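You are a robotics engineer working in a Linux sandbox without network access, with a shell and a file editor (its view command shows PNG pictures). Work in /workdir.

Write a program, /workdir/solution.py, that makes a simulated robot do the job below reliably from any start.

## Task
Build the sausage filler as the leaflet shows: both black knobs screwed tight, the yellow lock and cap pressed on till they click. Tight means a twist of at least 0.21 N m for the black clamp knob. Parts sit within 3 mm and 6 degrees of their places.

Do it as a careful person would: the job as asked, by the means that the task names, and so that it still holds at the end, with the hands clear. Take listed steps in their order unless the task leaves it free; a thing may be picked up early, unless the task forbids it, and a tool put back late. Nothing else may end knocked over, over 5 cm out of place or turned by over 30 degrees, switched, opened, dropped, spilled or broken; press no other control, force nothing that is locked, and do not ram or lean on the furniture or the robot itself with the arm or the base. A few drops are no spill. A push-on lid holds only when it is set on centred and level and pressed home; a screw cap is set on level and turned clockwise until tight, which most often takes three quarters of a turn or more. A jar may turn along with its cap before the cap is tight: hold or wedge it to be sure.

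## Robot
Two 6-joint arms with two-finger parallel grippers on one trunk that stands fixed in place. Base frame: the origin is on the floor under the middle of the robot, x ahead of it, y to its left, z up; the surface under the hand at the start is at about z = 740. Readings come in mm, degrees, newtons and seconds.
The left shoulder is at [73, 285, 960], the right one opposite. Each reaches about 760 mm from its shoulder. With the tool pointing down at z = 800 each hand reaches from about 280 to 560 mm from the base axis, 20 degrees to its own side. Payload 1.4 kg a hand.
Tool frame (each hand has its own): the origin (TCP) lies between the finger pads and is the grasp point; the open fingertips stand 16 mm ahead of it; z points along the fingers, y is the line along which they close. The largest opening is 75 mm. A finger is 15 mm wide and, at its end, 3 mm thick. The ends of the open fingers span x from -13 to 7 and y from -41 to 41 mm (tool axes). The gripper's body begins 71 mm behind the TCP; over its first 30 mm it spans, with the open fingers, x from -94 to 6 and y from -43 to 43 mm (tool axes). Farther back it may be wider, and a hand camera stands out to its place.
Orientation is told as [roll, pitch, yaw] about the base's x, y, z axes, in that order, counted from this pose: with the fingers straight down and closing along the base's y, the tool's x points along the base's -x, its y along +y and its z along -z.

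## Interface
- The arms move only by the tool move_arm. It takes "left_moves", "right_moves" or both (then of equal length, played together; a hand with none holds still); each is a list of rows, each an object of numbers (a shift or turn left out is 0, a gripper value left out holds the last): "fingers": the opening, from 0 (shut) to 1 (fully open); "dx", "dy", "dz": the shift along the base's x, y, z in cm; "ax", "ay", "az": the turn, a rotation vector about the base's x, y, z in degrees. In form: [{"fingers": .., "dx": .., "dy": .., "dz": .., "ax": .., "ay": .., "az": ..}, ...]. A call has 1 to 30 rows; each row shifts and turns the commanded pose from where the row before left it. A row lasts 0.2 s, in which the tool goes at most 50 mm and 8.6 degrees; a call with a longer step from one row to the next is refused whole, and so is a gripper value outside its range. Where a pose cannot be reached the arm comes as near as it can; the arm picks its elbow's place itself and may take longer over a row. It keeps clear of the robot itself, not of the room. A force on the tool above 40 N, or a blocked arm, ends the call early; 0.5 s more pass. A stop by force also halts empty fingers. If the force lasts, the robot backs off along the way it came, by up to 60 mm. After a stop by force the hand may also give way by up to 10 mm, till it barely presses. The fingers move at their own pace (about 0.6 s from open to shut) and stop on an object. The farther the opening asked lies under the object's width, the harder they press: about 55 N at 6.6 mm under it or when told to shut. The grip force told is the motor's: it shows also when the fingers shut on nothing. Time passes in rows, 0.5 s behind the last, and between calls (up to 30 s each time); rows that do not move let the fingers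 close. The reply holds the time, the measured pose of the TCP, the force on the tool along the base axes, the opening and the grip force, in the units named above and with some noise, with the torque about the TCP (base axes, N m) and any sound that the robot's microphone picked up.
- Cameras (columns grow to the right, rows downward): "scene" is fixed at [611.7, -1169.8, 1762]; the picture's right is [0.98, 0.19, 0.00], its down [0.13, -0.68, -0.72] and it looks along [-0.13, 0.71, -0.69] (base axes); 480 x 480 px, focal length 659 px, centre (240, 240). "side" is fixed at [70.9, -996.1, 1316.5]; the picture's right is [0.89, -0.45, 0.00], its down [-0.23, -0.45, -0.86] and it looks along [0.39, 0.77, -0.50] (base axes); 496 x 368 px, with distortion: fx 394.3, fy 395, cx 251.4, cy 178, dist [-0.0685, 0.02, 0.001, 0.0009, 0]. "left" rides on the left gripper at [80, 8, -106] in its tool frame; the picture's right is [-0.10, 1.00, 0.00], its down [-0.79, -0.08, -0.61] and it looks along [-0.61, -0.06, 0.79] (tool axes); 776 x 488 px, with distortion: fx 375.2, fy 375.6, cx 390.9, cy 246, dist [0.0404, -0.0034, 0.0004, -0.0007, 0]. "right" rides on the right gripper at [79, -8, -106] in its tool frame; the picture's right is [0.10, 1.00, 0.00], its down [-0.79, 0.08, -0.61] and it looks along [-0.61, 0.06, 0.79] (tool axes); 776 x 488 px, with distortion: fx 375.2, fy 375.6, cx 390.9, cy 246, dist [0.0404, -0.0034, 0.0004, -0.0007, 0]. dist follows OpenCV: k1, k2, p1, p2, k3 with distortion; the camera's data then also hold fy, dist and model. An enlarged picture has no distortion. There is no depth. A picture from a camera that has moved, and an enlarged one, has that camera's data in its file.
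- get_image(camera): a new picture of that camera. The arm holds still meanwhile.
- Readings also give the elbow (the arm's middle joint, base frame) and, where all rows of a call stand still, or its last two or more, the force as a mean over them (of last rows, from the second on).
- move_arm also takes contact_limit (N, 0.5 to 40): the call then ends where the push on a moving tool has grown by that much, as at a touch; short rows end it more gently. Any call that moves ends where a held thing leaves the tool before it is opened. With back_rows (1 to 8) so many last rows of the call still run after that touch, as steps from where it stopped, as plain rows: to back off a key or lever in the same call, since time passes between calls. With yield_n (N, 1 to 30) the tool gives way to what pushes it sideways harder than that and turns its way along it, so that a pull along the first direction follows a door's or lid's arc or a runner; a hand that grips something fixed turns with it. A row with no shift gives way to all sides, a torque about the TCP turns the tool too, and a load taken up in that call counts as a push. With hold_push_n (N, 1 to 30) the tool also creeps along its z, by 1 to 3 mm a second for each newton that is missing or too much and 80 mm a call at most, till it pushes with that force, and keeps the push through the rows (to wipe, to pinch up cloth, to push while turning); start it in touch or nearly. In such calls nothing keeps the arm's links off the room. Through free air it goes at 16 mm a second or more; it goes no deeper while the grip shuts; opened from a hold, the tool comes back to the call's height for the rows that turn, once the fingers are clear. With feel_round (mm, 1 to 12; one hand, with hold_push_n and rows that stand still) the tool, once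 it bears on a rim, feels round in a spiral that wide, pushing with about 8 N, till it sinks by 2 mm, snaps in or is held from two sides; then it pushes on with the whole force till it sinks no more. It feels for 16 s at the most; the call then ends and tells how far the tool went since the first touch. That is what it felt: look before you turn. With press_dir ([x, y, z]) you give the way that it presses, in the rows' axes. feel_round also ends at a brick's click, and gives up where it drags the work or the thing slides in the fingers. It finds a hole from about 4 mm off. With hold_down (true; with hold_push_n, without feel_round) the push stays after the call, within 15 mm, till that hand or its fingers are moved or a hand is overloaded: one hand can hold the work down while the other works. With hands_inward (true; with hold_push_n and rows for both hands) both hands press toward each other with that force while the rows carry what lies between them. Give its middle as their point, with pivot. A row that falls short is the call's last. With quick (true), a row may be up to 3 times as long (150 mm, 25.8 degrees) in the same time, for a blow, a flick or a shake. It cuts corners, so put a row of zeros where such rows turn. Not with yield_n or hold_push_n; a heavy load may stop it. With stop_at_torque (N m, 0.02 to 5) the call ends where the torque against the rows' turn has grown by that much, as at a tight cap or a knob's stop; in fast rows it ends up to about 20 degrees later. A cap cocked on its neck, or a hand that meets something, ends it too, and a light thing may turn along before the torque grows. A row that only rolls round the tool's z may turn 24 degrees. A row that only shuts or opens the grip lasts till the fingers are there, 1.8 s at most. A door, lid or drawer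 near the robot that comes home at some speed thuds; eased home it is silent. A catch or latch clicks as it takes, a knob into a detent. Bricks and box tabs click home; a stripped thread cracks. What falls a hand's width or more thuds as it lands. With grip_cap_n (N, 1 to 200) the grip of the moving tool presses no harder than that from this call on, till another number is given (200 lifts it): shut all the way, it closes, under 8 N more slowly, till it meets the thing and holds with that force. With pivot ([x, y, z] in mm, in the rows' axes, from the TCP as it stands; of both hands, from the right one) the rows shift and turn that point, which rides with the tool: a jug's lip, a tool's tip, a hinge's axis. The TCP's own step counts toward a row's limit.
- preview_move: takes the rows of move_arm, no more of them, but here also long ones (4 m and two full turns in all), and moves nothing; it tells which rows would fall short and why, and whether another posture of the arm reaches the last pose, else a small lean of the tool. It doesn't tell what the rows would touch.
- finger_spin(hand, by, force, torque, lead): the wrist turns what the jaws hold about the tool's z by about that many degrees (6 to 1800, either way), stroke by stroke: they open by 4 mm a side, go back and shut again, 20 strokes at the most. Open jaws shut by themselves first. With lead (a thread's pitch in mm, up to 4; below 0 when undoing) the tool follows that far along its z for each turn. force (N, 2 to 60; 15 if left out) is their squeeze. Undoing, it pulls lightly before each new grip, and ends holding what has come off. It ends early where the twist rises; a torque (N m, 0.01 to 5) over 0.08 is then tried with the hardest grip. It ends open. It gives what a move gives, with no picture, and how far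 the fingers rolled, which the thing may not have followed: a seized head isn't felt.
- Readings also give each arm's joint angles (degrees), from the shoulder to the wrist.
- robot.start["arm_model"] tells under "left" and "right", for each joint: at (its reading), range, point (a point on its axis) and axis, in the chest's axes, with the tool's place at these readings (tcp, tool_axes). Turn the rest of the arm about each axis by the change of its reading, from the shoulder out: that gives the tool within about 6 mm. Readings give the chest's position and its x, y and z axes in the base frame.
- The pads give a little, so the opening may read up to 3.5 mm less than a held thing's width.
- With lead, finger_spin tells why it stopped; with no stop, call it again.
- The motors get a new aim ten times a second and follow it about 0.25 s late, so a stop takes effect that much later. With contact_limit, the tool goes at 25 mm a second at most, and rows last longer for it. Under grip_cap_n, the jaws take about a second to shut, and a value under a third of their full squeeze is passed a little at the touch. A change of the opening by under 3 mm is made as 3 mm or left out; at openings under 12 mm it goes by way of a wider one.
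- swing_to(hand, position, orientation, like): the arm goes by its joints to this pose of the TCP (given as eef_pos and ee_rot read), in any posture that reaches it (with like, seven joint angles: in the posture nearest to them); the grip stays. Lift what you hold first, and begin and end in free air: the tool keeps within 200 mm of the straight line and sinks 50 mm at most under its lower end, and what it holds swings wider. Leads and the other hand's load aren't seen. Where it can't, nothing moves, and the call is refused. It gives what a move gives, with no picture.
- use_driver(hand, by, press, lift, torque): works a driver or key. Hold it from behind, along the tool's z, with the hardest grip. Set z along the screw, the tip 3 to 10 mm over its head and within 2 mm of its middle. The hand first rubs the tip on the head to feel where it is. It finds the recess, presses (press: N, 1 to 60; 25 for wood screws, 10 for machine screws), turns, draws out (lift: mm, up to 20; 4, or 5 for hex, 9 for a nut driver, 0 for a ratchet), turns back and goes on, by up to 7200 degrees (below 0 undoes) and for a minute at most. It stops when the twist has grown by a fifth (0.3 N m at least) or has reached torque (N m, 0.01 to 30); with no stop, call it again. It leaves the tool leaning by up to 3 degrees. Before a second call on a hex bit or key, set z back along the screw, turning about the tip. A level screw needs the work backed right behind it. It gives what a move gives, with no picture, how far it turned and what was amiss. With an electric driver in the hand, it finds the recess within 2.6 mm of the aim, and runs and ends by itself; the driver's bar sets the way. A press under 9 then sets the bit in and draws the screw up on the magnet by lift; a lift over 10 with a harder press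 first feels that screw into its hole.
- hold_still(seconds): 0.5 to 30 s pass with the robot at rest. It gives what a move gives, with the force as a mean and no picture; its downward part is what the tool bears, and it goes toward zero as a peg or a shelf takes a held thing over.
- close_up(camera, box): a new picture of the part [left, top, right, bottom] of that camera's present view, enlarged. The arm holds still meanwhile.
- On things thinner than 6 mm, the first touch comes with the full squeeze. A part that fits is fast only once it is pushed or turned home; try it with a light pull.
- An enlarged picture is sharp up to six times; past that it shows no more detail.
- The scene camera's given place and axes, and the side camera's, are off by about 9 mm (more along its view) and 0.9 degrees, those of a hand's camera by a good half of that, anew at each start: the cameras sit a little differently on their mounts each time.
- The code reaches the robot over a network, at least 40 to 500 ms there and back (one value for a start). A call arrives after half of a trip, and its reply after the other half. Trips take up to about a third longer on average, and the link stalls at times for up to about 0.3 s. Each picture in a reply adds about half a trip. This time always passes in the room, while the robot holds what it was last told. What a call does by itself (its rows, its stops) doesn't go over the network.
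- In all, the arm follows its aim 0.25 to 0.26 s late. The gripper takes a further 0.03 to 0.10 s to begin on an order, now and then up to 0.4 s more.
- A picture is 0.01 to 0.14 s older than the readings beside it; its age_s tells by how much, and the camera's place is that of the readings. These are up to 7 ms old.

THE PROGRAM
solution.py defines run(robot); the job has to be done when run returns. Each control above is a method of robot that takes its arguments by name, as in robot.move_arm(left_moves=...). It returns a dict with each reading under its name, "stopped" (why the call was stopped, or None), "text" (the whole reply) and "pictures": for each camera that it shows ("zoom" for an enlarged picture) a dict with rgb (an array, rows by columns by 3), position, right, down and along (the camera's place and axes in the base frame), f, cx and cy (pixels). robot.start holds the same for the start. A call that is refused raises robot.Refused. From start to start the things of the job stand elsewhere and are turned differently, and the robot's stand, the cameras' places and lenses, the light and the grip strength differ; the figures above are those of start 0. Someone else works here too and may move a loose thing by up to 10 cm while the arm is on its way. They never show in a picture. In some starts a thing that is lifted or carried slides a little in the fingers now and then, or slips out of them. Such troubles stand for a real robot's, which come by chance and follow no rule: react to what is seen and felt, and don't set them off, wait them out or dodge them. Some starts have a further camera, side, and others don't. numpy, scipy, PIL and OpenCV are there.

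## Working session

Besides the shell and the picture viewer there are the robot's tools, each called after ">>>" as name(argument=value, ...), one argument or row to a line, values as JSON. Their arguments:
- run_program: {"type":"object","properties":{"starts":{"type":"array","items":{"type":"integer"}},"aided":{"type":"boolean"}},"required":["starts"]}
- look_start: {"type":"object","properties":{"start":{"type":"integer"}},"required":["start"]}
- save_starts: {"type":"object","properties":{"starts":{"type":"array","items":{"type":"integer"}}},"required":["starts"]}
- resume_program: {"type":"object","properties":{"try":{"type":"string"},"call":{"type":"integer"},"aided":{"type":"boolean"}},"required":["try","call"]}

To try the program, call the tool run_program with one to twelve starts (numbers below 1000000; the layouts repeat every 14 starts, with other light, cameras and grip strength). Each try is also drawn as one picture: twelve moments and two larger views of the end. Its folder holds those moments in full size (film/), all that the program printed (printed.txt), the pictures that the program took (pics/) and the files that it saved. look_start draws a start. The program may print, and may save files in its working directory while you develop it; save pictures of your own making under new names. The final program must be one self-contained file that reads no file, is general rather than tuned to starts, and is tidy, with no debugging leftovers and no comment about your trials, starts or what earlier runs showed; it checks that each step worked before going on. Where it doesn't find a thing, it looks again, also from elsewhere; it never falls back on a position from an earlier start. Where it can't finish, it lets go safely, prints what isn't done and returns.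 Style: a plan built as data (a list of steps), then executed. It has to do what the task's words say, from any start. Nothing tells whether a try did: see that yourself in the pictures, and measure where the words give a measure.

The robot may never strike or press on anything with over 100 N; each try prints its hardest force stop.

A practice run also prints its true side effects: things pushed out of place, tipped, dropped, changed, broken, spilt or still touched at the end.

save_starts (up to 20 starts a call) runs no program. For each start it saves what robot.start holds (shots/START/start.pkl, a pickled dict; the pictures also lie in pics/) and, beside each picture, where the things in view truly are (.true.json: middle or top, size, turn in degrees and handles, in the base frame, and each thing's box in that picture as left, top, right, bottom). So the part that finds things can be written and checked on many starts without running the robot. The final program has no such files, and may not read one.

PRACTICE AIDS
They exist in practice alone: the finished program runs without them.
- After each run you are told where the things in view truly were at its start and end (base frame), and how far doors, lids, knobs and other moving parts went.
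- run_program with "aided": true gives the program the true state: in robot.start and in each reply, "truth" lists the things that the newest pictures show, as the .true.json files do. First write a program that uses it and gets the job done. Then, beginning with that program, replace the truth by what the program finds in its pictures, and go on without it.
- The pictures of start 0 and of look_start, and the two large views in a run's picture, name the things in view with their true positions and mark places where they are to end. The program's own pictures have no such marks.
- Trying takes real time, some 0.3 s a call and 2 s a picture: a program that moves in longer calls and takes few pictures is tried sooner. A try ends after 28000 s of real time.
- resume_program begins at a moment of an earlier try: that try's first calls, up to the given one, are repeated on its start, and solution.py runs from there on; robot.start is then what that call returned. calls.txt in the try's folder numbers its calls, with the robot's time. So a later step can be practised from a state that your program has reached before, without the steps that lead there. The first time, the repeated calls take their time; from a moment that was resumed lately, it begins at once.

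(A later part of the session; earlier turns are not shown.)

```bash
cd /workdir; cat src/l_planning.py
```

```text
# ---------------------------------------------------------------- keeping clear

LINK_RADIUS = 44.0
HAND_MARGINS = np.r_[np.tile(np.interp(FINGER_POINTS[:, 2], (-60, -5), (6, 1)), 2), np.full(len(HOUSING_POINTS), 7.0)]
TABLE_MARGINS = np.r_[np.tile(np.interp(FINGER_POINTS[:, 2], (-50, 0), (4, -2.5)), 2), np.zeros(len(HOUSING_POINTS))]


def link_points(arm, joints):
    """Points on the axes of the upper arm, the forearm, the wrist and its motor."""
    places = carry(arm.root, chain(arm.side, joints)[1])
    shares = [np.linspace(0, 1, count + 1)[1:, None] for count in (8, 8, 3, 3)]
    links = [places[..., k:k + 1, :] * (1 - share) + places[..., k + 1:k + 2, :] * share for k, share in enumerate(shares)]
    return np.concatenate(links, -2)[..., 3:, :]


class Limb:
    """An arm and its load, standing still, as a thing to keep clear of."""

    def __init__(self, arm, rise=0.0):
        self.links = link_points(arm, arm.joints) + rise * UP
        bodies = [Body(HOUSING, arm.tool), *arm.hand()[:2], *filter(None, [arm.held])]
        self.bodies = [Body(body.shape, shift(z=rise) @ body.at) for body in bodies]

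    def gaps(self, points):
        gaps = np.min([body.gaps(points, 105.0) for body in self.bodies], 0)
        near = ((points > self.links.min(0) - 120) & (points < self.links.max(0) + 120)).all(1)
        away = np.linalg.norm(points[near, None] - self.links, axis=2).min(1) - LINK_RADIUS
        gaps[near] = np.minimum(gaps[near], away)
        return gaps - 28


def clearance(arm, joints, opening, obstacles, load=None):
    """How much room, beyond the least that it needs, the arm has in each of these postures."""
    joints = np.atleast_2d(joints)
    own = hand_skin(opening) if load is None else np.vstack([hand_skin(opening), load])
    tools, links = arm.tools(joints), link_points(arm, joints)
    points = np.concatenate([own @ tools[:, :3, :3].transpose(0, 2, 1) + tools[:, None, :3, 3], links], 1)
    rest = np.r_[np.zeros(len(own) - len(HAND_MARGINS)), np.full(links.shape[1], LINK_RADIUS + 5)]
    gaps = np.min([thing.gaps(points.reshape(-1, 3)) for thing in (Body(STAND, np.eye(4)), *obstacles)], 0)
    return np.minimum(gaps.reshape(len(joints), -1) - np.r_[HAND_MARGINS, rest],
                      points[..., 2] - TABLE - np.r_[TABLE_MARGINS, rest]).min(1)


def strain(arm, joints):
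    """How awkward postures are for fine work; without end where they cannot be taken."""
    room, joints = headroom(joints), np.nan_to_num(joints)
    tools, places = chain(arm.side, joints)
    radius = np.linalg.norm((tools[..., :3, 3] - arm.shoulder)[..., :2], axis=-1)
    bend = np.maximum(joints[..., 2] - ELBOW_BEND, 1)
    cost = (5 / np.maximum(room, 1) + ((joints[..., 4] - 90) / 45) ** 2 + (joints[..., 5] / 110) ** 2
            + (30 / bend) ** 4 + (radius / 520) ** 4 + (210 / np.maximum(radius, 1)) ** 4)
    clear = STAND.distance(places[..., 2:, :]).min(-1) > LINK_RADIUS + 12
    return np.where((room > 2.5) & (bend > 16) & clear, cost, np.inf)


def straight(start, goal):
    """Poses along the straight line between two."""
    move = between(start, goal)
    count = int(max(norm(move[:3]) / 6, norm(move[3:]) / 3)) + 2
    return np.array([nudged(start, share * move) for share in np.linspace(0, 1, count)])


def route(arm, goal, obstacles, margin=16.0):
    """Postures through which the arm gets to the goal with room to spare; None if there is no way."""
    load = None if arm.held is None else carry(arm.grip, arm.held.shape.skin[:350])
    ends = np.array([arm.joints, goal])
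    end_tools, end_room = arm.tools(ends), clearance(arm, ends, arm.opening, obstacles, load)

    def passable(a, b):
        joints = np.linspace(a, b, int(np.abs(b - a).max() / 1.5) + 2)
        for some in (joints[::6], joints):
            away = np.linalg.norm(arm.tools(some)[:, None, :3, 3] - end_tools[:, :3, 3], axis=2)
            need = np.minimum(margin, (end_room - 3 + 0.1 * away).min(1))
            if (clearance(arm, some, arm.opening, obstacles, load) < need).any():
                return False
        return True

    if passable(*ends):
        return list(ends)
    nodes = [*ends]
    for tool, joints in zip(end_tools, ends):
        for rise, back, tilt in itertools.product((45, 100, 170, 240), (0, 70, 150), (0, 14)):
            own = turn("z", -arm.side * joints[0])[:3, :3]
            nodes.append(arm.solve(nudged(tool, np.r_[own @ (-back, 0, rise), own @ (0, -tilt, 0)])))
        nodes += [arm.solve(nudged(tool, step)) for step in CHANCE.normal((0, 0, 50, 0, 0, 0), (55, 55, 45, 10, 10, 15), (30, 6))]
    for _ in range(40):
        swing = -arm.side * CHANCE.uniform(ends[:, 0].min() - 12, ends[:, 0].max() + 12)
        nodes.append(arm.posture(swing, *CHANCE.uniform((230, 0, 0, 880), (560, 45, 0, 1120))))
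        nodes[-1][5] = CHANCE.uniform(*np.sort(ends[:, 5]))
    nodes = np.array(nodes[2:])[np.isfinite(strain(arm, np.array(nodes[2:])))]
    nodes = np.vstack([ends, nodes[clearance(arm, nodes, arm.opening, obstacles, load) > 0.6 * margin]])
    costs = np.linalg.norm((nodes[:, None] - nodes) * (1, 1, 0.8, 0.7, 0.7, 0.5), axis=2) + 15
    checked = {(0, 1)}
    costs[0, 1] = costs[1, 0] = np.inf
    for _ in range(250):
        before, way = dijkstra(costs, indices=1, return_predecessors=True)[1], [0]
        while before[way[-1]] >= 0:
            way.append(before[way[-1]])
        if len(way) == 1:
            return None
        for a, b in zip(way, way[1:]):
            if (a, b) not in checked and not passable(nodes[a], nodes[b]):
                costs[a, b] = costs[b, a] = np.inf
                break
            checked.add((a, b))
        else:
            return list(nodes[way])
    return None


def framed(cameras, points):
    """The share of the points that a hand's camera, at each of these poses, has in its picture beside the shut fingers."""
    local = (points - cameras[:, None, :3, 3]) @ cameras[:, :3, :3]
    across, down = np.moveaxis(local[..., :2] / np.maximum(local[..., 2:], 1), -1, 0)
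    return ((np.abs(across) < 0.95) & (np.abs(down) < 0.58) & (np.abs(across) > 0.8 * down + 0.15)).mean(1)


def watch_posts(watcher, arm, scene, spot, sink):
    """New postures, best first, from which the watcher's camera sees the arm's work at a spot and leaves it room."""
    choices = vantages(watcher, spot, (190, 560), (0, 65), 12000, ((-0.6, -0.35), (0.6, 0.25)))
    cameras, work = watcher.tools(choices) @ watcher.mount, np.vstack([thing.skin for thing in (scene.base, *scene.built)])
    marks = [work[np.argsort(np.linalg.norm(work - spot, axis=1))[:400:10]]] + ([arm.held.skin[:40]] if arm.held else [])
    rays, own = cameras[:, :3, 3] - spot, unit((arm.tool @ arm.mount)[:2, 3] - spot[:2])
    away, novelty = np.linalg.norm(rays, axis=1), np.linalg.norm((cameras - watcher.tool @ watcher.mount)[:, :3, 3], axis=1)
    costs = (away / 250 + (rays[:, :2] @ own) ** 2 / (rays[:, :2] ** 2).sum(1) + ((rays[:, 2] / away - 0.55) / 0.3) ** 2
             + 0.15 * strain(watcher, choices) + 2 * np.exp(-(novelty / 90) ** 2)
             - 2 * framed(cameras, work[::len(work) // 60]) - 5 * framed(cameras, around(spot, np.array([35, 35, 20]))))
    limbs = [Limb(arm, rise) for rise in (-sink, 0, 30)]
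    things = [scene.base, *scene.parts]
    posts = []
    for some in np.array_split(np.argsort(costs), len(costs) // 60 + 1):
        if len(posts) < 25 and len(some):
            for k in some[clearance(watcher, choices[some], 0, [*scene.obstacles(), *limbs]) > 22][:15]:
                hidden = [np.any([body.hides(spot + rays[k], points) for body in (*limbs[1].bodies, *things)], 0).mean()
                          for points in marks]
                posts.append((costs[k] + 3 * sum(hidden), k))
    return [choices[k] for _, k in sorted(posts)]


# ---------------------------------------------------------------- choosing how to hold a part

HOVER = 40.0
HAND_CORNERS = np.array([(x, y, z, 1) for x, z, half in ((6, 16, 0), (-5, 16, 0), (-99, -66, 49), (83, -90, 22), (96, -107, 22))
                         for y in (-half, half)])


@dataclass
class Move:
    """How a part goes from one place to another: both poses are those on which the grip lies."""
    arm: Arm
    grip: Grip
    shape: Shape
    source: np.ndarray
    goal: np.ndarray
    cost: float


def freed(grip):
    """The fingers' gap that lets go of a part."""
    return min(grip.width + 12, grip.opening, WIDEST)


def hold_costs(arm, holds, poses, rise):
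    """The strain of each of the tool's poses on a part for each of the part's poses, there and lifted."""
    tools = poses[None] @ np.array(holds)[:, None]
    above, costs = (tools[..., 2, :] @ HAND_CORNERS.T).min(-1) > TABLE - 3, np.full(tools.shape[:2], np.inf)
    costs[above] = sum(strain(arm, arm.solve(shift(z=z) @ tools[above])) for z in (0, rise)) / 2
    return costs


def has_room(arm, tool, opening, rise, obstacles):
    """Whether the hand can come straight down to this pose."""
    joints = arm.solve(np.array([shift(z=z) @ tool for z in spaced(0, rise, 14)]))
    return all(clearance(arm, some, opening, obstacles).min() > 0 for some in (joints[:1], joints[1:]))


def hemmed_in(tool, opening, obstacles):
    """Whether the hand could not rise from this pose straight up into free air."""
    points = (carry(tool, hand_skin(opening)[::3]) + np.outer(range(60, 241, 30), UP)[:, None]).reshape(-1, 3)
    return min(thing.gaps(points).min() for thing in obstacles) < 8


def can_take(arm, grip, part, source, obstacles):
    """Whether the hand has room to come down on a part and to shut, and the part to turn square in it."""
    tool, others = source @ grip.approach, [thing for thing in obstacles if thing is not part]
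    if not has_room(arm, tool, grip.opening, HOVER, [part, *others]) or not has_room(arm, tool, grip.width, 1, others):
        return False
    turned = carry(tool @ inverse(grip.tool), part.shape.skin)
    return grip.skew is None or all(thing.gaps(turned).min() > min(4, thing.gaps(part.skin).min() - 1) for thing in others)


def takers(arms, part, obstacles):
    """The arms and grips that can take a part among the obstacles, easiest first, each with its cost."""
    grips, sources = part.kind.grips, part.at @ part.kind.symmetry
    options = [(arm, grip, grip.cost + costs) for arm in arms
               for grip, costs in zip(grips, hold_costs(arm, [grip.approach for grip in grips], sources, HOVER))]
    for arm, grip, costs in sorted(options, key=lambda option: option[2].min()):
        for k in np.argsort(costs)[:np.isfinite(costs).sum()]:
            if can_take(arm, grip, part, sources[k], obstacles):
                yield arm, grip, costs[k]
                break


def plan_move(arms, part, goal, rise, obstacles, later, rough=False, effort=400):
    """The easiest way for one arm to take a part among the obstacles and to set it down among the later ones."""
    kind = part.kind
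    grips = [grip for grip in kind.grips if rough or not grip.rough]
    sources, goals = part.at @ kind.symmetry, goal @ kind.symmetry
    options = []
    for arm in arms:
        taking = hold_costs(arm, [grip.approach for grip in grips], sources, HOVER)
        setting = 1.5 * hold_costs(arm, [grip.tool for grip in grips], goals, rise)
        options += [(grip.cost + a.min() + b.min(), arm, grip, a, b) for grip, a, b in zip(grips, taking, setting)]
    best, checks = None, itertools.count()

    def easiest(poses, costs, fits):
        return next(((poses[k], costs[k]) for k in np.argsort(costs)[:np.isfinite(costs).sum()]
                     if next(checks) < effort and fits(poses[k])), (None, np.inf))

    for least, arm, grip, taking, setting in sorted(options, key=lambda option: option[0]):
        if least >= (best.cost if best else np.inf):
            break
        source, first = easiest(sources, taking, lambda at: can_take(arm, grip, part, at, obstacles))
        if source is not None:
            first += 2 * hemmed_in(source @ grip.approach, grip.opening, obstacles)
            target, second = easiest(goals, setting, lambda at: all(
                has_room(arm, at @ grip.tool, gap, height, later) for gap, height in ((freed(grip), rise), (grip.width, 1))))
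            if grip.cost + first + second < (best.cost if best else np.inf):
                best = Move(arm, grip, part.shape, source, target, grip.cost + first + second)
    return best


def in_the_way(move, rise, parts):
    """Those of the parts that leave no room for a move, and the cells of the table that it needs."""
    arm, grip, taken = move.arm, move.grip, Body(move.shape, move.source)
    needed = [footprint(Body(shape, tool), 30) for tool in (move.source @ grip.approach, move.goal @ grip.tool)
              for shape in (HOUSING, BLADE)]
    return [part for part in parts if not can_take(arm, grip, taken, move.source, [part])
            or not has_room(arm, move.goal @ grip.tool, freed(grip), rise, [part])], np.any(needed, 0)


@dataclass
class Stage:
    """The filler as it stands before a step, the pose at which the step's part is let go, and the room over it."""
    filler: list
    seat: np.ndarray
    rise: float


def staged(step, base):
    before = itertools.takewhile(lambda other: other is not step, PLAN)
    built = [Body(other.kind.shape, base @ other.seat) for other in before if other.action == "fit_part"]
    return Stage([Body(BASE, base), *built], base @ shift(z=step.release) @ step.seat, step.entries[0] + 14)


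def last_fitting(kind):
    return [step for step in PLAN if step.action == "fit_part" and step.kind is kind][-1]


class Padded:
    """A body with a margin round it."""

    def __init__(self, body, margin):
        self.body, self.margin = body, margin

    def gaps(self, points):
        return self.body.gaps(points) - self.margin


def crowded(arms, scene, parts, base, margin):
    """Those of the parts that no hand could take when their turn comes, with the filler being built there."""
    fixed, found = scene.obstacles(scene.base, *scene.parts), []
    for part in parts:
        filler = [Padded(body, margin) for body in staged(last_fitting(part.kind), base).filler]
        if not any(takers(arms, part, [*fixed, *filler])) and any(takers(arms, part, fixed)):
            found.append(part)
    return found


def parking_places(scene, part, taken, stance, count=900):
    """Poses, with costs, at which a part in that stance would lie free on the table, outside the cells that are taken."""
    for body in scene.bodies(part):
        taken = taken | footprint(body, 8 + 0.15 * (body.skin[:, 2].max() - TABLE))
    room = np.minimum(scene.room, distance_map(~taken))
    spots = GROUND[(room > 30) & (GROUND[..., 0] > 240) & (GROUND[..., 0] < 660) & (np.abs(GROUND[..., 1]) < 600)]
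    places = [shift(*spot) @ turn("z", CHANCE.uniform(0, 360)) @ stance for spot in CHANCE.permutation(spots)[:count]]
    places = [(on_map(room, carry(place, part.shape.skin[:200])).min(), place) for place in places]
< truncated lines 290-309 >
...)[:3, 3]) / 400, place) for cost, place in places]
    places = [(cost + (least(onward, place) if onward else 0), place) for cost, place in places if np.isfinite(cost)]
    return [Part(part.kind, place) for cost, place in sorted(places, key=lambda item: item[0])[:12] if np.isfinite(cost)]


def seating_costs(arm, grips, seats, rise, obstacles):
    """How awkward it is to set a part on one of these seats with each grip, or after a change to the best one."""
    costs = [grip.cost + next((row[k] for k in np.argsort(row)[:4] if row[k] < 20
                               and has_room(arm, seats[k] @ grip.tool, freed(grip), rise, obstacles)), 20)
             for grip, row in zip(grips, hold_costs(arm, [grip.tool for grip in grips], seats, rise))]
    return np.minimum(costs, min(costs) + 8)


def plan_parking(arms, scene, part, taken, obstacles, stage):
    """A way to lay a part on a free spot from where it can be brought to its seat, or at least be taken again."""
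    if part.toppled:
        return plan_righting(arms, scene, part, taken, obstacles)
    kind, later = part.kind, scene.obstacles(part)
    then = [*scene.obstacles(part, scene.base, *scene.built), *stage.filler]
    fine = [grip for grip in kind.grips if not grip.rough and grip.skew is None]
    seating = {arm: seating_costs(arm, fine, stage.seat @ kind.symmetry, stage.rise, then) for arm in arms}
    onward = {arm: [(grip.tool, cost) for grip, cost in zip(fine, seating[arm])] for arm in arms}
    choices = easiest_places(arms, part, obstacles, parking_places(scene, part, taken, kind.lying), onward)
    tests = [lambda parked: plan_move(arms, parked, stage.seat, stage.rise, then, then, effort=120),
             lambda parked: any(takers([min(arms, key=lambda arm: seating[arm].min())], parked, then)),
             lambda parked: any(takers(arms, parked, then))]
    moves = (test(parked) and plan_move(arms, part, parked.at, HOVER, obstacles, later, True)
             for test in tests for parked in choices)
    return next(filter(None, moves), None)


def plan_righting(arms, scene, part, taken, obstacles):
    """A way to turn a fallen part towards its own stance, or else to lay it where that can be done.

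    A small part is let go as soon as it is sure to tip on by itself.
    """
    def moves(source, among, places, onward=None):
        return filter(None, (plan_move(arms, source, laid.at, HOVER, among, later, True)
                             for laid in easiest_places(arms, source, among, places, onward)))

    kind, later, holds = part.kind, scene.obstacles(part), [grip.tool for grip in part.kind.grips]
    angles = (180, 100) if lean(part.at) > 135 else (kind.falls[0], 30 * kind.small)
    same, turned = (parking_places(scene, part, taken, kind.tipped(angle)) for angle in angles)
    move = next(moves(part, obstacles, turned), None)
    if move or not turned:
        return move
    goals = np.vstack([some_turns(kind, place) for _, place in turned[:80]])
    onward = {arm: [hold for hold in zip(holds, hold_costs(arm, holds, goals, HOVER).min(1)) if hold[1] < 20] for arm in arms}
    options = list(itertools.islice(moves(part, obstacles, same, onward), 4))
    return next((move for move in options if any(moves(Part(kind, move.goal), later, turned))), options[0] if options else None)


# ---------------------------------------------------------------- choosing how to press and to turn

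def press_poses(top, tilts=(8, 14, 20, 27, 35)):
    """The poses at which the shut fingertips stand on a point."""
    return np.array([pinch(top, heading, tilt, 0.3) for heading in range(0, 360, 10) for tilt in tilts])


def press_costs(arm, tools):
    """The strain of pressing down from these poses; it grows with the load on the soft wrist."""
    joints = arm.solve(tools)
    bend = np.linalg.norm(arm.give(np.nan_to_num(joints), -UP, (0, 0, 16))[..., 3:], axis=-1)
    return strain(arm, joints) + strain(arm, arm.solve(shift(z=15) @ tools)) / 2 + (bend / 0.2) ** 2


def plan_press(arms, top, obstacles, gap=0):
    """The arm and the tool's pose for pressing down on a point, or on both sides of it."""
    tools = press_poses(top)
    options = [(cost, arm, tool) for arm in arms for cost, tool in zip(press_costs(arm, tools), tools) if np.isfinite(cost)]
    for _, arm, tool in sorted(options, key=lambda option: option[0]):
        if has_room(arm, tool, gap, 15, obstacles):
            return arm, tool
    raise Setback("no hand has the room to press")


def plan_strokes(arms, seat, obstacles):
    """The arm and the tool's poses, 5 degrees apart, for a long and easy clockwise stroke on a knob."""
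    options = []
    for arm, grip in itertools.product(arms, [grip for grip in KNOB.grips if not grip.rough]):
        outward = shift(*seat[:3, 3]) @ turn("z", bearing(seat[:3, 3] - arm.shoulder))
        tools = np.array([outward @ turn("z", angle) @ grip.tool for angle in range(100, -101, -5)])
        joints = arm.solve(tools)
        costs = np.where(headroom(joints) > 5, strain(arm, joints), np.inf)
        costs[clearance(arm, np.nan_to_num(joints), grip.opening, obstacles) < 1] = np.inf
        options += [(costs[first:last].max() + grip.cost + 60 / (last - first - 3), arm, tools[first:last])
                    for first, last in itertools.combinations(range(len(tools) + 1), 2) if last - first > 8]
    cost, arm, tools = min(options, key=lambda option: option[0])
    if np.isinf(cost):
        raise Setback("no hand can turn the knob")
    return arm, tools


# ---------------------------------------------------------------- choosing where the base goes

PLATE = np.vstack([np.c_[spaced(-95, 95, 12), np.full(17, y)] for y in (-70, -5, 60)]
                  + [np.c_[np.full(12, x), spaced(-70, 60, 12)] for x in (-95, 95)])
SWAY = 95.0


def placed(states, points):
    """Points of the base on the table for states (x, y, yaw) of the base."""
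    return np.asarray(points, float) @ turns(2, states[..., 2])[..., :2, :2].swapaxes(-1, -2) + states[..., None, :2]


def state_pose(states):
    poses = np.zeros(states.shape[:-1] + (4, 4))
    poses[..., :3, :3], poses[..., :2, 3], poses[..., 2:, 3] = turns(2, states[..., 2]), states[..., :2], (TABLE, 1)
    return poses


def drawn(states, rods, pulls, steps=12):
    """The states that the base passes when one of its rods is drawn straight across the table."""
    passed = []
    for _ in range(steps):
        lever = rods[:, None] * ROD_X * turns(2, states[:, 2])[:, :2, 0]
        across = lever[:, ::-1] * (-1, 1)
        spin = (across * pulls).sum(1) / steps / (SWAY ** 2 + ROD_X ** 2)
        states = states + np.c_[pulls / steps - spin[:, None] * across, np.degrees(spin)]
        passed.append(states)
    return np.array(passed)


@dataclass
class Need:
    """Ways to do an awkward step: the tool's poses on the base, low and lifted, the fingers' gaps and the costs."""
    tools: np.ndarray
    gaps: np.ndarray
    costs: np.ndarray
    filler: list


def bench_needs():
    needs = []
    for step in PLAN:
        if step.action == "press":
            stage, top = staged(last_fitting(step.kind), np.eye(4)), carry(step.seat, (0, 0, step.kind.shape.high[2] + 2))
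            ways = [(tool, 0, 15, 0) for tool in press_poses(top, (14,))]
        elif step.kind in (NOZZLE, LOCK, BRIDGE):
            stage = staged(step, np.eye(4))
            ways = [(stage.seat @ spin @ grip.tool, freed(grip), stage.rise, grip.cost)
                    for grip in step.kind.grips for spin in step.kind.symmetry if not grip.rough and grip.skew is None]
        else:
            continue
        ways = [([tool, shift(z=rise) @ tool], gap, cost) for tool, gap, rise, cost in ways
                if all((body.distance(carry(tool, hand_skin(gap))) > HAND_MARGINS).all() for body in stage.filler)]
        needs.append(Need(*map(np.array, zip(*ways[::len(ways) // 20 + 1])), stage.filler))
    return needs


def unmet(arms, needs, base, obstacles, margin):
    """How many of the needs find no hand that has room for them with the base at this pose."""
    def met(need):
        things = [*(Padded(thing, margin) for thing in (Body(STAND, np.eye(4)), *obstacles)),
                  *(Body(body.shape, base @ body.at) for body in need.filler)]
        return any(np.isfinite(strain(arm, joints)).all() and clearance(arm, joints, gap, things).min() > 0
                   for arm in arms for joints, gap in zip(arm.solve(base @ need.tools), need.gaps))

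    return sum(not met(need) for need in needs)


def bench_costs(arms, needs, states):
    """How awkward the work is with the base in these states."""
    cells, back = np.unique(np.round(states / (8, 8, 4)) * (8, 8, 4), axis=0, return_inverse=True)
    costs = np.full((len(needs), len(cells)), 20.0)
    for arm, (cost, need) in itertools.product(arms, zip(costs, needs)):
        near = np.flatnonzero(np.linalg.norm(cells[:, :2] - arm.shoulder[:2], axis=1) < 540)
        for some in np.array_split(near, len(near) // 200 + 1):
            joints = arm.solve(state_pose(cells[some])[:, None, None] @ need.tools)
            awkward = strain(arm, joints) + np.maximum(9 - headroom(joints), 0)
            cost[some] = np.minimum(cost[some], (awkward.mean(2) + need.costs).min(1))
    return costs.sum(0)[back.ravel()] + (np.maximum(340 - states[:, 0], 0) / 20) ** 2


def carrying_costs(arms, parts):
    """Gives a function that tells, for a pose of the base, how awkward it is to bring the parts to their seats."""
    grips = {part: [grip for grip in part.kind.grips if not grip.rough] for part in parts}
    taking = {(arm, part): hold_costs(arm, [grip.approach for grip in grips[part]], part.at @ part.kind.symmetry, HOVER).min(1)
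              + [grip.cost for grip in grips[part]] for arm in arms for part in parts}

    def cost(part, base):
        stage, holds = staged(last_fitting(part.kind), base), [grip.tool for grip in grips[part]]
        seats = stage.seat @ part.kind.symmetry[::len(part.kind.symmetry) // 12 + 1]
        direct = min((taking[arm, part] + 1.5 * hold_costs(arm, holds, seats, stage.rise).min(1)).min() for arm in arms)
        return min(direct, 7 + part.shape.reach / 8)

    return lambda base: sum(cost(part, base) for part in parts) / 2


@dataclass
class Draw:
    """One pull on a rod: the poses that the base passes, where it is to end up, and the parts and cells in its way."""
    rod: int
    poses: np.ndarray
    goal: np.ndarray
    in_the_way: list
    swept: np.ndarray


def plan_draws(arms, scene, needs, most, count=2400):
    """The first pulls of the best ways to draw the base to a better place in one or at most two pulls, best first."""
    start, fixed = np.r_[scene.base.at[:2, 3], bearing(scene.base.at[:, 0])], scene.obstacles(scene.base, *scene.parts)
    rooms = [scene.room, *(distance_map(~footprint(part, 0)) for part in scene.loose)]
    spare = np.array([min(14, on_map(room, placed(start, PLATE)).min() - 2) for room in rooms])
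    stuck = crowded(arms, scene, scene.loose, scene.base.at, 0)
    hard = np.array([True, *(part in stuck for part in scene.loose)])

    carrying = carrying_costs(arms, scene.loose)

    def flaws(base, margin):
        return 20 * (unmet(arms, needs, base, fixed, margin) + len(crowded(arms, scene, stuck, base, margin)))

    def rate(ways):
        states, costs, stages = np.tile(start, (len(ways), 1)), np.zeros(len(ways)), []
        for rods, pulls in zip(ways[:, :, 0].T, ways[:, :, 1:].swapaxes(0, 1)):
            hitch, length = states[:, :2] + rods[:, None] * ROD_X * turns(2, states[:, 2])[:, :2, 0], np.hypot(*pulls.T)
            radii = np.linalg.norm(np.array([hitch, hitch + pulls]) - [[[arm.shoulder[:2]]] for arm in arms], axis=3)
            fine = (np.abs(radii - 500) < 180).all(1).any(0) & (np.abs(length - 150) < 130) & ((hitch + pulls)[:, 0] > 300)
            costs += np.where(length > 0, np.where(fine, 3 + length / 200, np.inf), 0)
            stages.append(drawn(states, rods, pulls))
            states = stages[-1][-1]
        passed = np.vstack(stages)
        plates = placed(passed[1::2], PLATE)
        gaps = np.array([on_map(room, plates).min((0, 2)) for room in rooms])
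        touched = gaps < spare[:, None]
        fine = np.isfinite(costs) & ~touched[hard].any(0)
        costs += touched.sum(0) + (np.maximum(2 * spare[0] + 4 - gaps[0], 0) / 12) ** 2
        costs[fine] += bench_costs(arms, needs, states[fine])
        order = np.flatnonzero(fine)[np.argsort(costs[fine])]
        firsts = np.unique(np.c_[ways[order, 0, 0], np.round(states[order] / (25, 25, 12))], axis=0, return_index=True)[1]
        return order[np.sort(firsts)], costs, passed, touched[1:]

    ways = np.dstack([CHANCE.choice((-1, 1), (count, 2)), CHANCE.normal((-50, 0), 80, (count, 2, 2))])
    ways[::most, 1, 1:] = 0
    for spread in (30, 15, 8):
        best = ways[rate(ways)[0][:120]]
        ways = np.vstack([best, *(best + CHANCE.normal(0, (0, spread, spread), best.shape) * (best != 0) for _ in range(12))])
    order, costs, passed, touched = rate(ways)
    idle = bench_costs(arms, needs, start[None])[0] + carrying(scene.base.at) + flaws(scene.base.at, 0)
    queue = sorted((costs[k] + carrying(state_pose(passed[-1, k])), False, k) for k in order[:70])
    while queue and queue[0][0] < idle:
        cost, checked, k = heapq.heappop(queue)
        goal = state_pose(passed[-1, k])
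        if not checked:
            heapq.heappush(queue, (cost + flaws(goal, 10), True, k))
            continue
        swept = np.zeros(CELLS[::-1], np.uint8)
        for plate in (placed(start, PLATE), *placed(passed[:, k], PLATE)):
            cv2.fillConvexPoly(swept, cv2.convexHull(np.rint((plate - CORNER) / CELL).astype(np.int32)), 1)
        yield Draw(ways[k, 0, 0], state_pose(np.vstack([start, passed[2:12:3, k]])), goal,
                   list(itertools.compress(scene.loose, touched[:, k])), morph(swept, cv2.MORPH_DILATE, 15))


def plan_hitch(arms, draw, obstacles):
    """The arm and the tool's poses for a draw: before the rod, on it, at the pull's end, and clear again."""
    options = []
    rods = [carry(at, (draw.rod * ROD_X, 0, 0)) for at in draw.poses]
    for arm, skew, tilt, height in itertools.product(arms, range(-60, 61, 15), (56, 64), (85, 100, 115)):
        tools = [hand_at(rod + height * UP, bearing(rod - arm.shoulder) + skew, tilt) @ shift(z=6) for rod in rods]
        away = [shift(*-55 * tool[:2, 2] / norm(tool[:2, 2])) @ tool for tool in (tools[0], tools[-1])]
        tools = np.array([away[0], *tools, away[1]])
        options.append((strain(arm, arm.solve(tools)).mean() + (height - 85) / 40, arm, tools))
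    for cost, arm, tools in sorted(options, key=lambda option: option[0]):
        checks = zip(arm.solve(tools), [draw.poses[0], *draw.poses, draw.poses[-1]])
        if np.isfinite(cost) and all(clearance(arm, joints, 30, [*obstacles, Body(BASE, at)])[0] > 0 for joints, at in checks):
            return arm, tools
    return None
```

```bash
cd /workdir; sed -n 1,430p src/m_skills.py
```

```text
# ---------------------------------------------------------------- looking closely

def refit(views, body, others, reach, guesses=(), level=False):
    """Corrects a body's pose, or one of some further guesses at it, that may be off by the reach.

    Gives the support of its edges, and their number.
    """
    view, tries = views[-1], []
    for guess in (body.at, *guesses):
        start = Body(body.shape, guess)
        ray = unit(start.middle - view.eye)
        for step in [np.zeros(3), *slide(view, start, others, reach)[:3]]:
            step = step - level * ray * step[2] * ray[2] / max(ray[2] ** 2, 0.3)
            trial = Body(body.shape, shift(*step) @ guess, body.slack)
            support, count = fit(views, [trial], others, (3, 1.5, 0.7, 0.5))[0]
            tries.append((support * count / (count + 12) - 0.006 * norm(trial.middle - body.middle), support, count, trial.at))
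    _, support, count, body.at = max(tries, key=lambda item: item[0])
    return support, count


def refit_work(view, work, others, reach, least=0.55):
    """Corrects the pose of the work if a view gives it at least that much support; a poor fit is tried farther off."""
    moved, ray = copy.copy(work), unit(work.middle - view.eye)
    support, count = refit([view], moved, others, reach)
    if support < 0.68 and count > 100:
        guesses = [shift(*away * ray) @ at for at in (work.at, moved.at) for away in (-10, 10)]
        support, count = refit([view], moved, others, 22, [work.at, *guesses])
    if support > least and count > 100:
        work.at = moved.at
    return work.at is moved.at


def reconciled(part, seen, own, other):
    """Shifts of the work, each with a pose of the part, that may square two cameras' views of it.

    The other camera has seen it elsewhere. Each is least sure along its own line of sight.
    """
    step = seen.middle - part.middle
    at = shift(*-step) @ seen.at if norm(between(part.at, seen.at)[3:5]) > 2.5 else part.at
    across, aside = (way - other * (way @ other) for way in (step, own))
    found = [0 * step]
    for gap in (own * (across @ aside) / (aside @ aside + 0.05), step, across, across - 3.5 * other, across + 3.5 * other):
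        if all(norm(gap - old) > 1.5 for old in found):
            found.append(gap)
    return [(-gap, at) for gap in found] + [(0 * step, shift(*step) @ at)] * (norm(step) > 1.5)


def seen_from_afar(views, arm, part, former, others):
    """Where the other hand's views may show a part by the work.

    If it does not fit well nearby, it is also sought farther off, as it stood before the last look, slid and leaning.
    """
    swings = arm.tool @ PIVOTS @ inverse(arm.tool) if part is arm.held and part.shape.reach > 40 else PIVOTS[:0]
    near, far = (Body(part.shape, part.at, (2, 2, 2, 1, 1, 1)) for _ in range(2))
    if refit(views, near, others, 9, swings @ part.at)[0] > 0.7:
        return [near]
    slid = [at @ shift(x) for x in (-16, 16) for at in swings @ part.at if part.kind is BRIDGE]
    leaning_poses = [part.at @ spin @ turn("x", 6) @ inverse(spin) for spin in spins(8)]
    refit(views, far, others, 26, [former, *swings @ former, *swings @ part.at, *slid, *leaning_poses])
    return [near, far][:1 + (norm(between(near.at, far.at)[:5]) > 2)]


def other_stances(view, part, others, reach):
    """Fits of a small part to a view as if it were tipped otherwise: the support of its edges, their number, its pose."""
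    mask = hue_mask(view, part.kind.hue).astype(np.uint8)
    for angle in (0, *part.kind.falls):
        found = abs(angle - lean(part.at)) > 8 and scan(view, part.shape, mask, on_side(part.kind, angle), part.middle[:2], reach, 1)
        if found:
            body = Body(part.shape, found[0][1], (3, 3, 1.5, *[5 if angle % 90 else 0.06] * 2, 8))
            yield *refit([view], body, others, 3, [at for _, at in found[1:4]], True), body.at


def evidence(support, count, *_):
    return (support - 0.5) * count


def borne_out(support, count):
    """Whether so much support of so many edges is more than chance would give."""
    return support > 0.33 + 12 / (count + 18)


def nearest_turn(kind, at, wanted):
    """Of the poses that look like this one, the one that is turned most like the wanted one."""
    if kind.symmetry is ROUND:
        return at @ turn("z", bearing((inverse(at) @ wanted)[:, 0]))
    return min(at @ kind.symmetry, key=lambda other: norm(between(other, wanted)[3:]))


def grips_well(arm, grip):
    return abs(arm.opening - grip.width + 1.5) < 4


def headway(part, grip):
    """How far a hand has to rise from a part to be clear of it."""
    return max(30, part.skin[:, 2].max() + 15 - (part.at @ grip.tool)[2, 3])


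def sits_well(offset, step):
    """Whether a part that far from its seat lies on it, or only as far over it as a later push or turn will take it."""
    upright = norm(offset[3:5]) < (3 if step.drop else 5.5) and abs(offset[5]) * (step.kind is WHEEL) < 4.5
    return upright and norm(offset[:2]) < 5 and -3 < offset[2] < step.stop + 3


def box(body, margin):
    return carry(body.at, around(body.shape.middle, (body.shape.high - body.shape.low) / 2 + margin))


# ---------------------------------------------------------------- the work

ATTEMPTS = 8
# How a part may swing about the pads that hold it.
PIVOTS = np.array([shift(z=10) @ turn("y", swing) @ shift(z=-10) for swing in (-10, -5, 5, 10)])
# The flange's way into its slot: x, y and height from the slot's mouth, its roll, and the force on it.
SIDLE = ((6, -2.8, 6, 8, None), (6, -2.8, -3, 8, (0, 0, -0.5)), (6, 1, -3, 8, (0, 2, -1)), (-5, 1, -5, 8, (-4, 1.5, -1)),
         (-3, 0.5, -11, 5, (-2.5, 0.5, -1.5)), (0, 0, -16, 0, (0, 0, -0.5)))


class Builder:
    """Does the steps of the plan."""

    def __init__(self, robot):
        self.rig, self.scene, self.watcher, self.move = Rig(robot), None, None, None
        self.arms, self.troubled = self.rig.arms, False
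        self.troubles = Setback, robot.Refused, ValueError, cv2.error

    def do(self, step):
        """Does a step; after a setback it backs out, looks round and tries again. Tells whether it is done."""
        for attempt in range(ATTEMPTS):
            try:
                self.troubled = attempt > 0
                if self.troubled:
                    self.back_out()
                    self.look_round()
                getattr(self, step.action)(step)
                return True
            except self.troubles as setback:
                print(f"Setback: {setback}.")
        return False

    def back_out(self):
        """Lifts both hands clear, puts back what they hold and brings them to rest."""
        for arm in self.arms:
            move = self.move if arm.held else None
            if move and not grips_well(arm, move.grip):
                arm.held = None
            self.rig.follow({arm: np.array([arm.joints] * 2)}, free=False)
            if not arm.held and arm.opening > 4:
                self.rig.fingers(arm, freed(move.grip) if move else arm.opening + 8)
            self.rise(arm, 130 if arm.held else np.clip(TABLE + 290 - arm.tool[2, 3], 0, 60))
        if any(arm.held for arm in self.arms):
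            self.move.grip.cost += 1
            self.lay_down(replace(self.move, goal=self.move.source), self.move.grip.approach)
        self.rest()

    def rest(self, step=None):
        """Brings both hands up and away from the work."""
        arm = self.rig.other(self.watcher or self.arms[0])
        if self.scene:
            self.travel(arm, rest_posture(arm))

    def give_up(self):
        """Puts down what the hands hold and brings them clear, as far as that can be done."""
        for _ in range(3):
            with contextlib.suppress(*self.troubles):
                return self.back_out()

    # ---- getting about

    def drive(self, arm, goal):
        """Brings an arm to these joint angles round all that is in its way. Tells whether there is such a way."""
        for margin, pace in ((16, 26 if arm.held else 34), (4, 14)):
            way = route(arm, goal, [*self.scene.obstacles(arm.held), Limb(self.rig.other(arm))], margin)
            if way and not self.rig.follow({arm: joined(*way)}, pace):
                raise Setback(f"the {arm.name} hand was stopped on its way")
            if way:
                self.rig.regain(arm)
                return True
        return False

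    def retire(self, arm):
        return np.abs(arm.joints - rest_posture(arm)).max() < 5 or self.drive(arm, rest_posture(arm))

    def travel(self, arm, goal):
        """Brings an arm to these joint angles, the other one out of its way first."""
        other, self.watcher = self.rig.other(arm), None
        if not self.retire(other) and not (self.retire(arm) and self.retire(other)):
            raise Setback(f"there is no free way for the {other.name} hand")
        if np.abs(arm.joints - goal).max() > 0.5 and not self.drive(arm, goal):
            if not (self.retire(arm) and self.drive(arm, goal)):
                raise Setback(f"there is no free way for the {arm.name} hand")

    def spread(self, arm, gap):
        """Sets the gap of the empty fingers, after drawing back if they lack the room."""
        if abs(gap - arm.opening) > 3:
            if min(clearance(arm, arm.joints, opening, self.scene.obstacles())[0]
                   for opening in np.linspace(arm.opening, gap, 8)) < 8:
                self.travel(arm, rest_posture(arm))
            self.rig.fingers(arm, gap)

    def glide(self, arm, tool, pace=10.0, **options):
        """Moves the tool along a straight line. Tells whether the move ran to its end."""
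        return self.rig.follow({arm: arm.reach(straight(arm.tool, tool))}, pace, **options)

    def rise(self, arm, height, pace=10.0):
        """Moves the tool straight up, or down, as far as the arm allows."""
        path = arm.solve(np.array([shift(z=z) @ arm.tool for z in np.linspace(0, height, int(abs(height) / 5) + 2)]))
        path = path[np.minimum.accumulate(headroom(path)) > min(headroom(path[0]) - 0.5, 1)]
        return len(path) < 2 or self.rig.follow({arm: path}, pace, free=False)

    def settle(self, arm, tool, point, tolerance, tries=6, free=True):
        """Corrects the joints' stick and slip till a point of the tool would meet its goal by the shoulder's lift alone.

        The wrist, whose steps are the finest, stands in for the other joints where it can.
        """
        for _ in range(tries):
            rates, wanted = arm.rates(arm.joints, point), arm.reach(tool) - arm.joints
            for idle in ([0, 2, 5], [0, 2], [0], [2], []):
                moves = wanted.copy()
                moves[idle] = 0
                moves[[1, 3, 4]] += np.linalg.solve(rates[[1, 3, 4]].T, (wanted - moves) @ rates)
                twist = between(arm.tools(arm.joints + moves), tool)[3:]
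                if norm(twist[:2]) < 1.2 and abs(twist[2]) < 0.8:
                    break
            moves[1] *= abs(moves[1] * rates[1, 2]) > 1.8
            if not moves[[0, 1, 2, 5]].any() and norm(moves @ rates) < tolerance:
                return
            if not self.rig.follow({arm: arm.joints + [0 * moves, moves]}, 5, free=free) or norm(arm.force) > 25:
                raise Setback(f"the {arm.name} hand meets something")

    def dipped(self, arm, joints, point, depth):
        """The joints after the shoulder alone has lowered a point of the tool by that much."""
        return joints - (0, depth / arm.rates(joints, point)[1, 2], 0, 0, 0, 0)

    # ---- seeing

    def survey(self, step):
        """Learns the arms' errors and finds all things."""
        for arm in self.arms:
            if arm.opening < WIDEST - 3:
                self.rig.fingers(arm, WIDEST)
        measure_cameras(self.rig)
        shots = sweep(self.rig)
        scene = Scene(calibrate_on_base(self.rig, spot_base(shots)[:2, 3]))
        scene.take_in(shots)
        scene.map_boards(self.arms)
        self.scene = scene
        for _ in range(2):
            if any(map(scene.lacks, KINDS)):
                self.look_round()

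    def look_round(self):
        """Finds the base and the loose parts anew."""
        scene = self.scene
        if scene:
            for arm in self.arms:
                self.spread(arm, 0)
            top = max(body.skin[:, 2].max() for body in (scene.base, *scene.parts))
            shots = sweep(self.rig, next(SWEEP_OFFSETS), top + 47)
            scene.move_base(spot_base(shots, scene.work() if scene.built else None))
            scene.take_in(shots)
            scene.map_boards(self.arms)

    def overlook(self, arm):
        """Finds the base anew from above, near where it is taken to be."""
        middle = carry(self.scene.base.at, (0, 0, 50))
        choices = vantages(arm, middle, (280, 450), (-15, 35))
        choices = choices[arm.tools(choices)[:, 2, 3] > 1000]
        for goal in choices[np.argsort(strain(arm, choices))[:30:10]]:
            self.travel(arm, goal)
            view = self.rig.look(arm)
            support, camera = sight_base(view, middle[:2], self.scene.work())
            if support > 0.7:
                return self.scene.move_base(levelled(view.camera.at @ inverse(camera)))
        raise Setback("the base is not where it was")

    def sight(self, arm, part, reach):
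        """Corrects a lying part's pose by a close view. Tells whether it is there."""
        view = self.rig.look(arm, box(part, reach))
        ray = unit(part.middle - view.eye)
        unsure = reach > 10 and ray[2] > -0.6 and part.kind is not PISTON
        guesses = [shift(*away * ray[:2]) @ part.at for away in (-14, -7, 7, 14) if unsure]
        if part.kind is LOCK and reach > 10:
            guesses += [at @ shift(z=20) @ turn("y", 180) for at in (part.at, *guesses)]
        seen, others = Body(part.shape, part.at, (4, 4, 2, 0.06, 0.06, 8)), self.scene.bodies(part)
        support, count = refit([view], seen, others, reach, guesses, True)
        if part.kind.small and part.kind.falls and (reach > 10 or support < 0.6):
            other = max(other_stances(view, part, others, reach + 12), key=lambda fitted: evidence(*fitted), default=(0, 0))
            if other[0] > max(0.6, support - 0.1) and evidence(*other) > 1.15 * evidence(support, count) + 2:
                support, count, seen.at = other
                part.stance = seen.at
        found = borne_out(support, count)
        if found:
            part.at = seen.at
        if found and part.kind is PISTON and not part.toppled:
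            self.sight_square(arm, part)
        return found

    def sight_square(self, arm, piston, trust=0.0):
        """Corrects the piston's turn by a close look at its spindle's square end; each degree of change costs the trust."""
        view = self.rig.look(arm, carry(piston.at, around((0, 0, 165), (12, 12, 18))))
        tries = []
        for spin in range(-45, 45, 15):
            end = Body(SPINDLE_END, piston.at @ turn("z", spin), (8, 8, 3, 0.1, 0.1, 8))
            support, count = refit([view], end, arm.hand(), 5)
            change = bearing((inverse(piston.at) @ end.at)[:, 0])
            if support > 0.55 and count > 60:
                tries.append((support - trust * abs(change), change))
        piston.at = piston.at @ turn("z", max(tries, default=(0, 0))[1])

    def sight_held(self, arm, reach, view=None):
        """Corrects the held part's pose in the fingers. Tells whether it was made out."""
        view, back = copy.copy(view or self.rig.look(arm, box(arm.held, reach))), inverse(arm.tool)
        view.camera = Body(None, arm.mount)
        others = [Body(body.shape, back @ body.at) for body in (*arm.hand(), *self.scene.bodies(arm.held))]
        seen = Body(arm.held.shape, arm.grip, (1.5, 0.5, 1.5, 1, 3, 1))
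        found = borne_out(*refit([view], seen, others, reach, PIVOTS @ arm.grip))
        if found:
            arm.hold(arm.held, arm.tool @ seen.at)
        return found

    def sight_work(self, arm):
        """Corrects the pose of the base and all that is built on it."""
        work = self.scene.work()
        if not refit_work(self.rig.look(arm), work, [*arm.hand(), *self.scene.loose], 10):
            raise Setback("the base is not where it was")
        self.scene.move_base(work.at)

    def watch(self, arm, spot, sink):
        """Brings the other hand's camera to where it sees this hand's work, if there is such a place."""
        watcher = self.rig.other(arm)
        self.spread(watcher, 0)
        for post in watch_posts(watcher, arm, self.scene, carry(self.scene.base.at, spot), sink)[:4]:
            with contextlib.suppress(Setback):
                if self.drive(watcher, post):
                    self.watcher = watcher
                    return

    def compare(self, arm, part, spot, host=None, lenient=False):
        """Looks at the work and at a part by it, most closely round a spot, and corrects both poses.

        A host is a built-in part whose seat is corrected too. Tells whether all was made out.
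        """
        scene, rig = self.scene, self.rig
        close = around(carry(scene.base.at, spot), np.array([1, 1, 0.5]) * min(part.shape.reach + 8, 50))
        views, former = [rig.look(arm), rig.look(arm, close)], part.at
        if part is arm.held:
            self.sight_held(arm, 4, views[part.shape.reach < 50])
        work, seen = scene.work(part), Body(part.shape, part.at, (1, 1, 1, 1, 1, 1) if part is arm.held else (3, 3, 3, 3, 3, 4))
        others = [*arm.hand(), *(body for body in scene.loose if body is not part)]
        refit_work(views[0], work, [seen, *others], 10)
        camera, starts = Body(None, np.eye(4)), [(np.zeros(3), seen.at)]
        if self.watcher:
            far = [rig.look(self.watcher, np.vstack([box(scene.base, 0), box(part, 0)])), rig.look(self.watcher, close)]
            moved = Body(work.shape, work.at, (5, 5, 5, 0.4, 0.4, 0.7))
            refit_work(far[0], moved, [seen, *others], 16, 0)
            camera = far[0].camera = far[1].camera = Body(None, work.at @ inverse(moved.at) @ far[0].camera.at)
            views, starts = views + far, []
            rays = [unit(close.mean(0) - view.eye) for view in views[::2]]
            for moved in seen_from_afar(far, arm, part, former, [work, *others]):
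                starts += reconciled(seen, moved, *rays)
                if part is arm.held and norm(moved.middle - seen.middle) > 9:
                    slipped = Body(part.shape, moved.at, (3, 3, 3, 3, 3, 3))
                    refit(views[:1], slipped, [work, *others], 12, [shift(*away * rays[1]) @ moved.at for away in (-6, 6)])
                    starts += reconciled(slipped, moved, *rays)
            camera.slack = 5, 5, 5, 0.4, 0.4, 0.4
        poses, tries = (work.at, camera.at), []
        for step, seen.at in starts:
            work.at, camera.at = shift(*step) @ poses
            supports = fit(views, [work, seen], others, (2.5, 1.2, 0.6))
            tries.append((sum(support * count / (count + 30) for support, count in supports), supports, work.at, seen.at, camera.at))
        _, supports, work.at, seen.at, camera.at = max(tries, key=lambda item: item[0])
        least = 0.42 - 0.04 * lenient if part.kind is PISTON else 0.56 if part is arm.held else 0.42 + 0.08 * part.kind.small
        if supports[0][0] < 0.58 - 0.06 * lenient or supports[1][0] < least or not all(borne_out(*some) for some in supports):
            return False
        if host:
            upright = work.at @ nudged(host.place, between(host.place, host.seat) * (0, 0, 0, 0, 0, 1))
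            work.shape, moved = scene.work(host).shape, Body(host.shape, upright, (0.4, 0.4, 0.3, 0.2, 0.2, 1))
            if borne_out(*fit(views, [work, seen, moved], others, (2, 1, 0.5))[2]):
                host.seat = inverse(work.at) @ moved.at
        scene.move_base(work.at)
        if part is arm.held:
            arm.hold(part, seen.at)
        else:
            part.at = nearest_turn(part.kind, seen.at, part.at)
        return True

    # ---- taking and setting down

    def take(self, part, move):
        """Picks a part up. Tells whether it lay as the move expects; if not, the move has to be planned anew."""
        arm, grip = move.arm, move.grip
        self.move, part.at, part.stance = move, move.source, move.source
        self.spread(arm, grip.opening)
        grip.cost += 1
        self.travel(arm, arm.reach(shift(z=HOVER) @ part.at @ grip.approach))
        grip.cost -= 1
        if not self.sight(arm, part, 16):
            raise Setback(f"the {part.kind.name} is not where it was")
        change = between(move.source, part.at)
        if norm(change[:3]) > 12 or norm(change[3:]) > 7:
            part.lay(part.at)
            return False
        grip.cost += 1
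        self.glide(arm, shift(z=16) @ part.at @ grip.approach)
        self.sight(arm, part, 5)
        self.grasp(arm, part, grip, HOVER)
        grip.cost -= 1
        return True

    def grasp(self, arm, part, grip, height):
        """Comes down on a part from just above it, shuts the fingers and lifts it by that height."""
        tool = part.at @ grip.approach
        self.settle(arm, shift(z=16) @ tool, np.zeros(3), 2.0, 2)
        self.glide(arm, tool, 6)
        self.settle(arm, tool, np.zeros(3), 2.2, 3)
        self.rig.fingers(arm, 0)
        if not grips_well(arm, grip):
            raise Setback(f"the fingers missed the {part.kind.name}")
        held = inverse(arm.tool) @ tool @ inverse(grip.tool)
        arm.hold(part, arm.tool @ nudged(held, between(held, inverse(grip.tool)) * (0, 1, 0, 1, 0, 1)))
        self.rise(arm, height)
        if not self.sight_held(arm, 6) or not grips_well(arm, grip):
            raise Setback(f"the {part.kind.name} is not in the fingers")

    def let_go(self, arm, grip, height):
        arm.held = None
        self.glide(arm, arm.tool, free=False)
        self.rig.fingers(arm, freed(grip))
```

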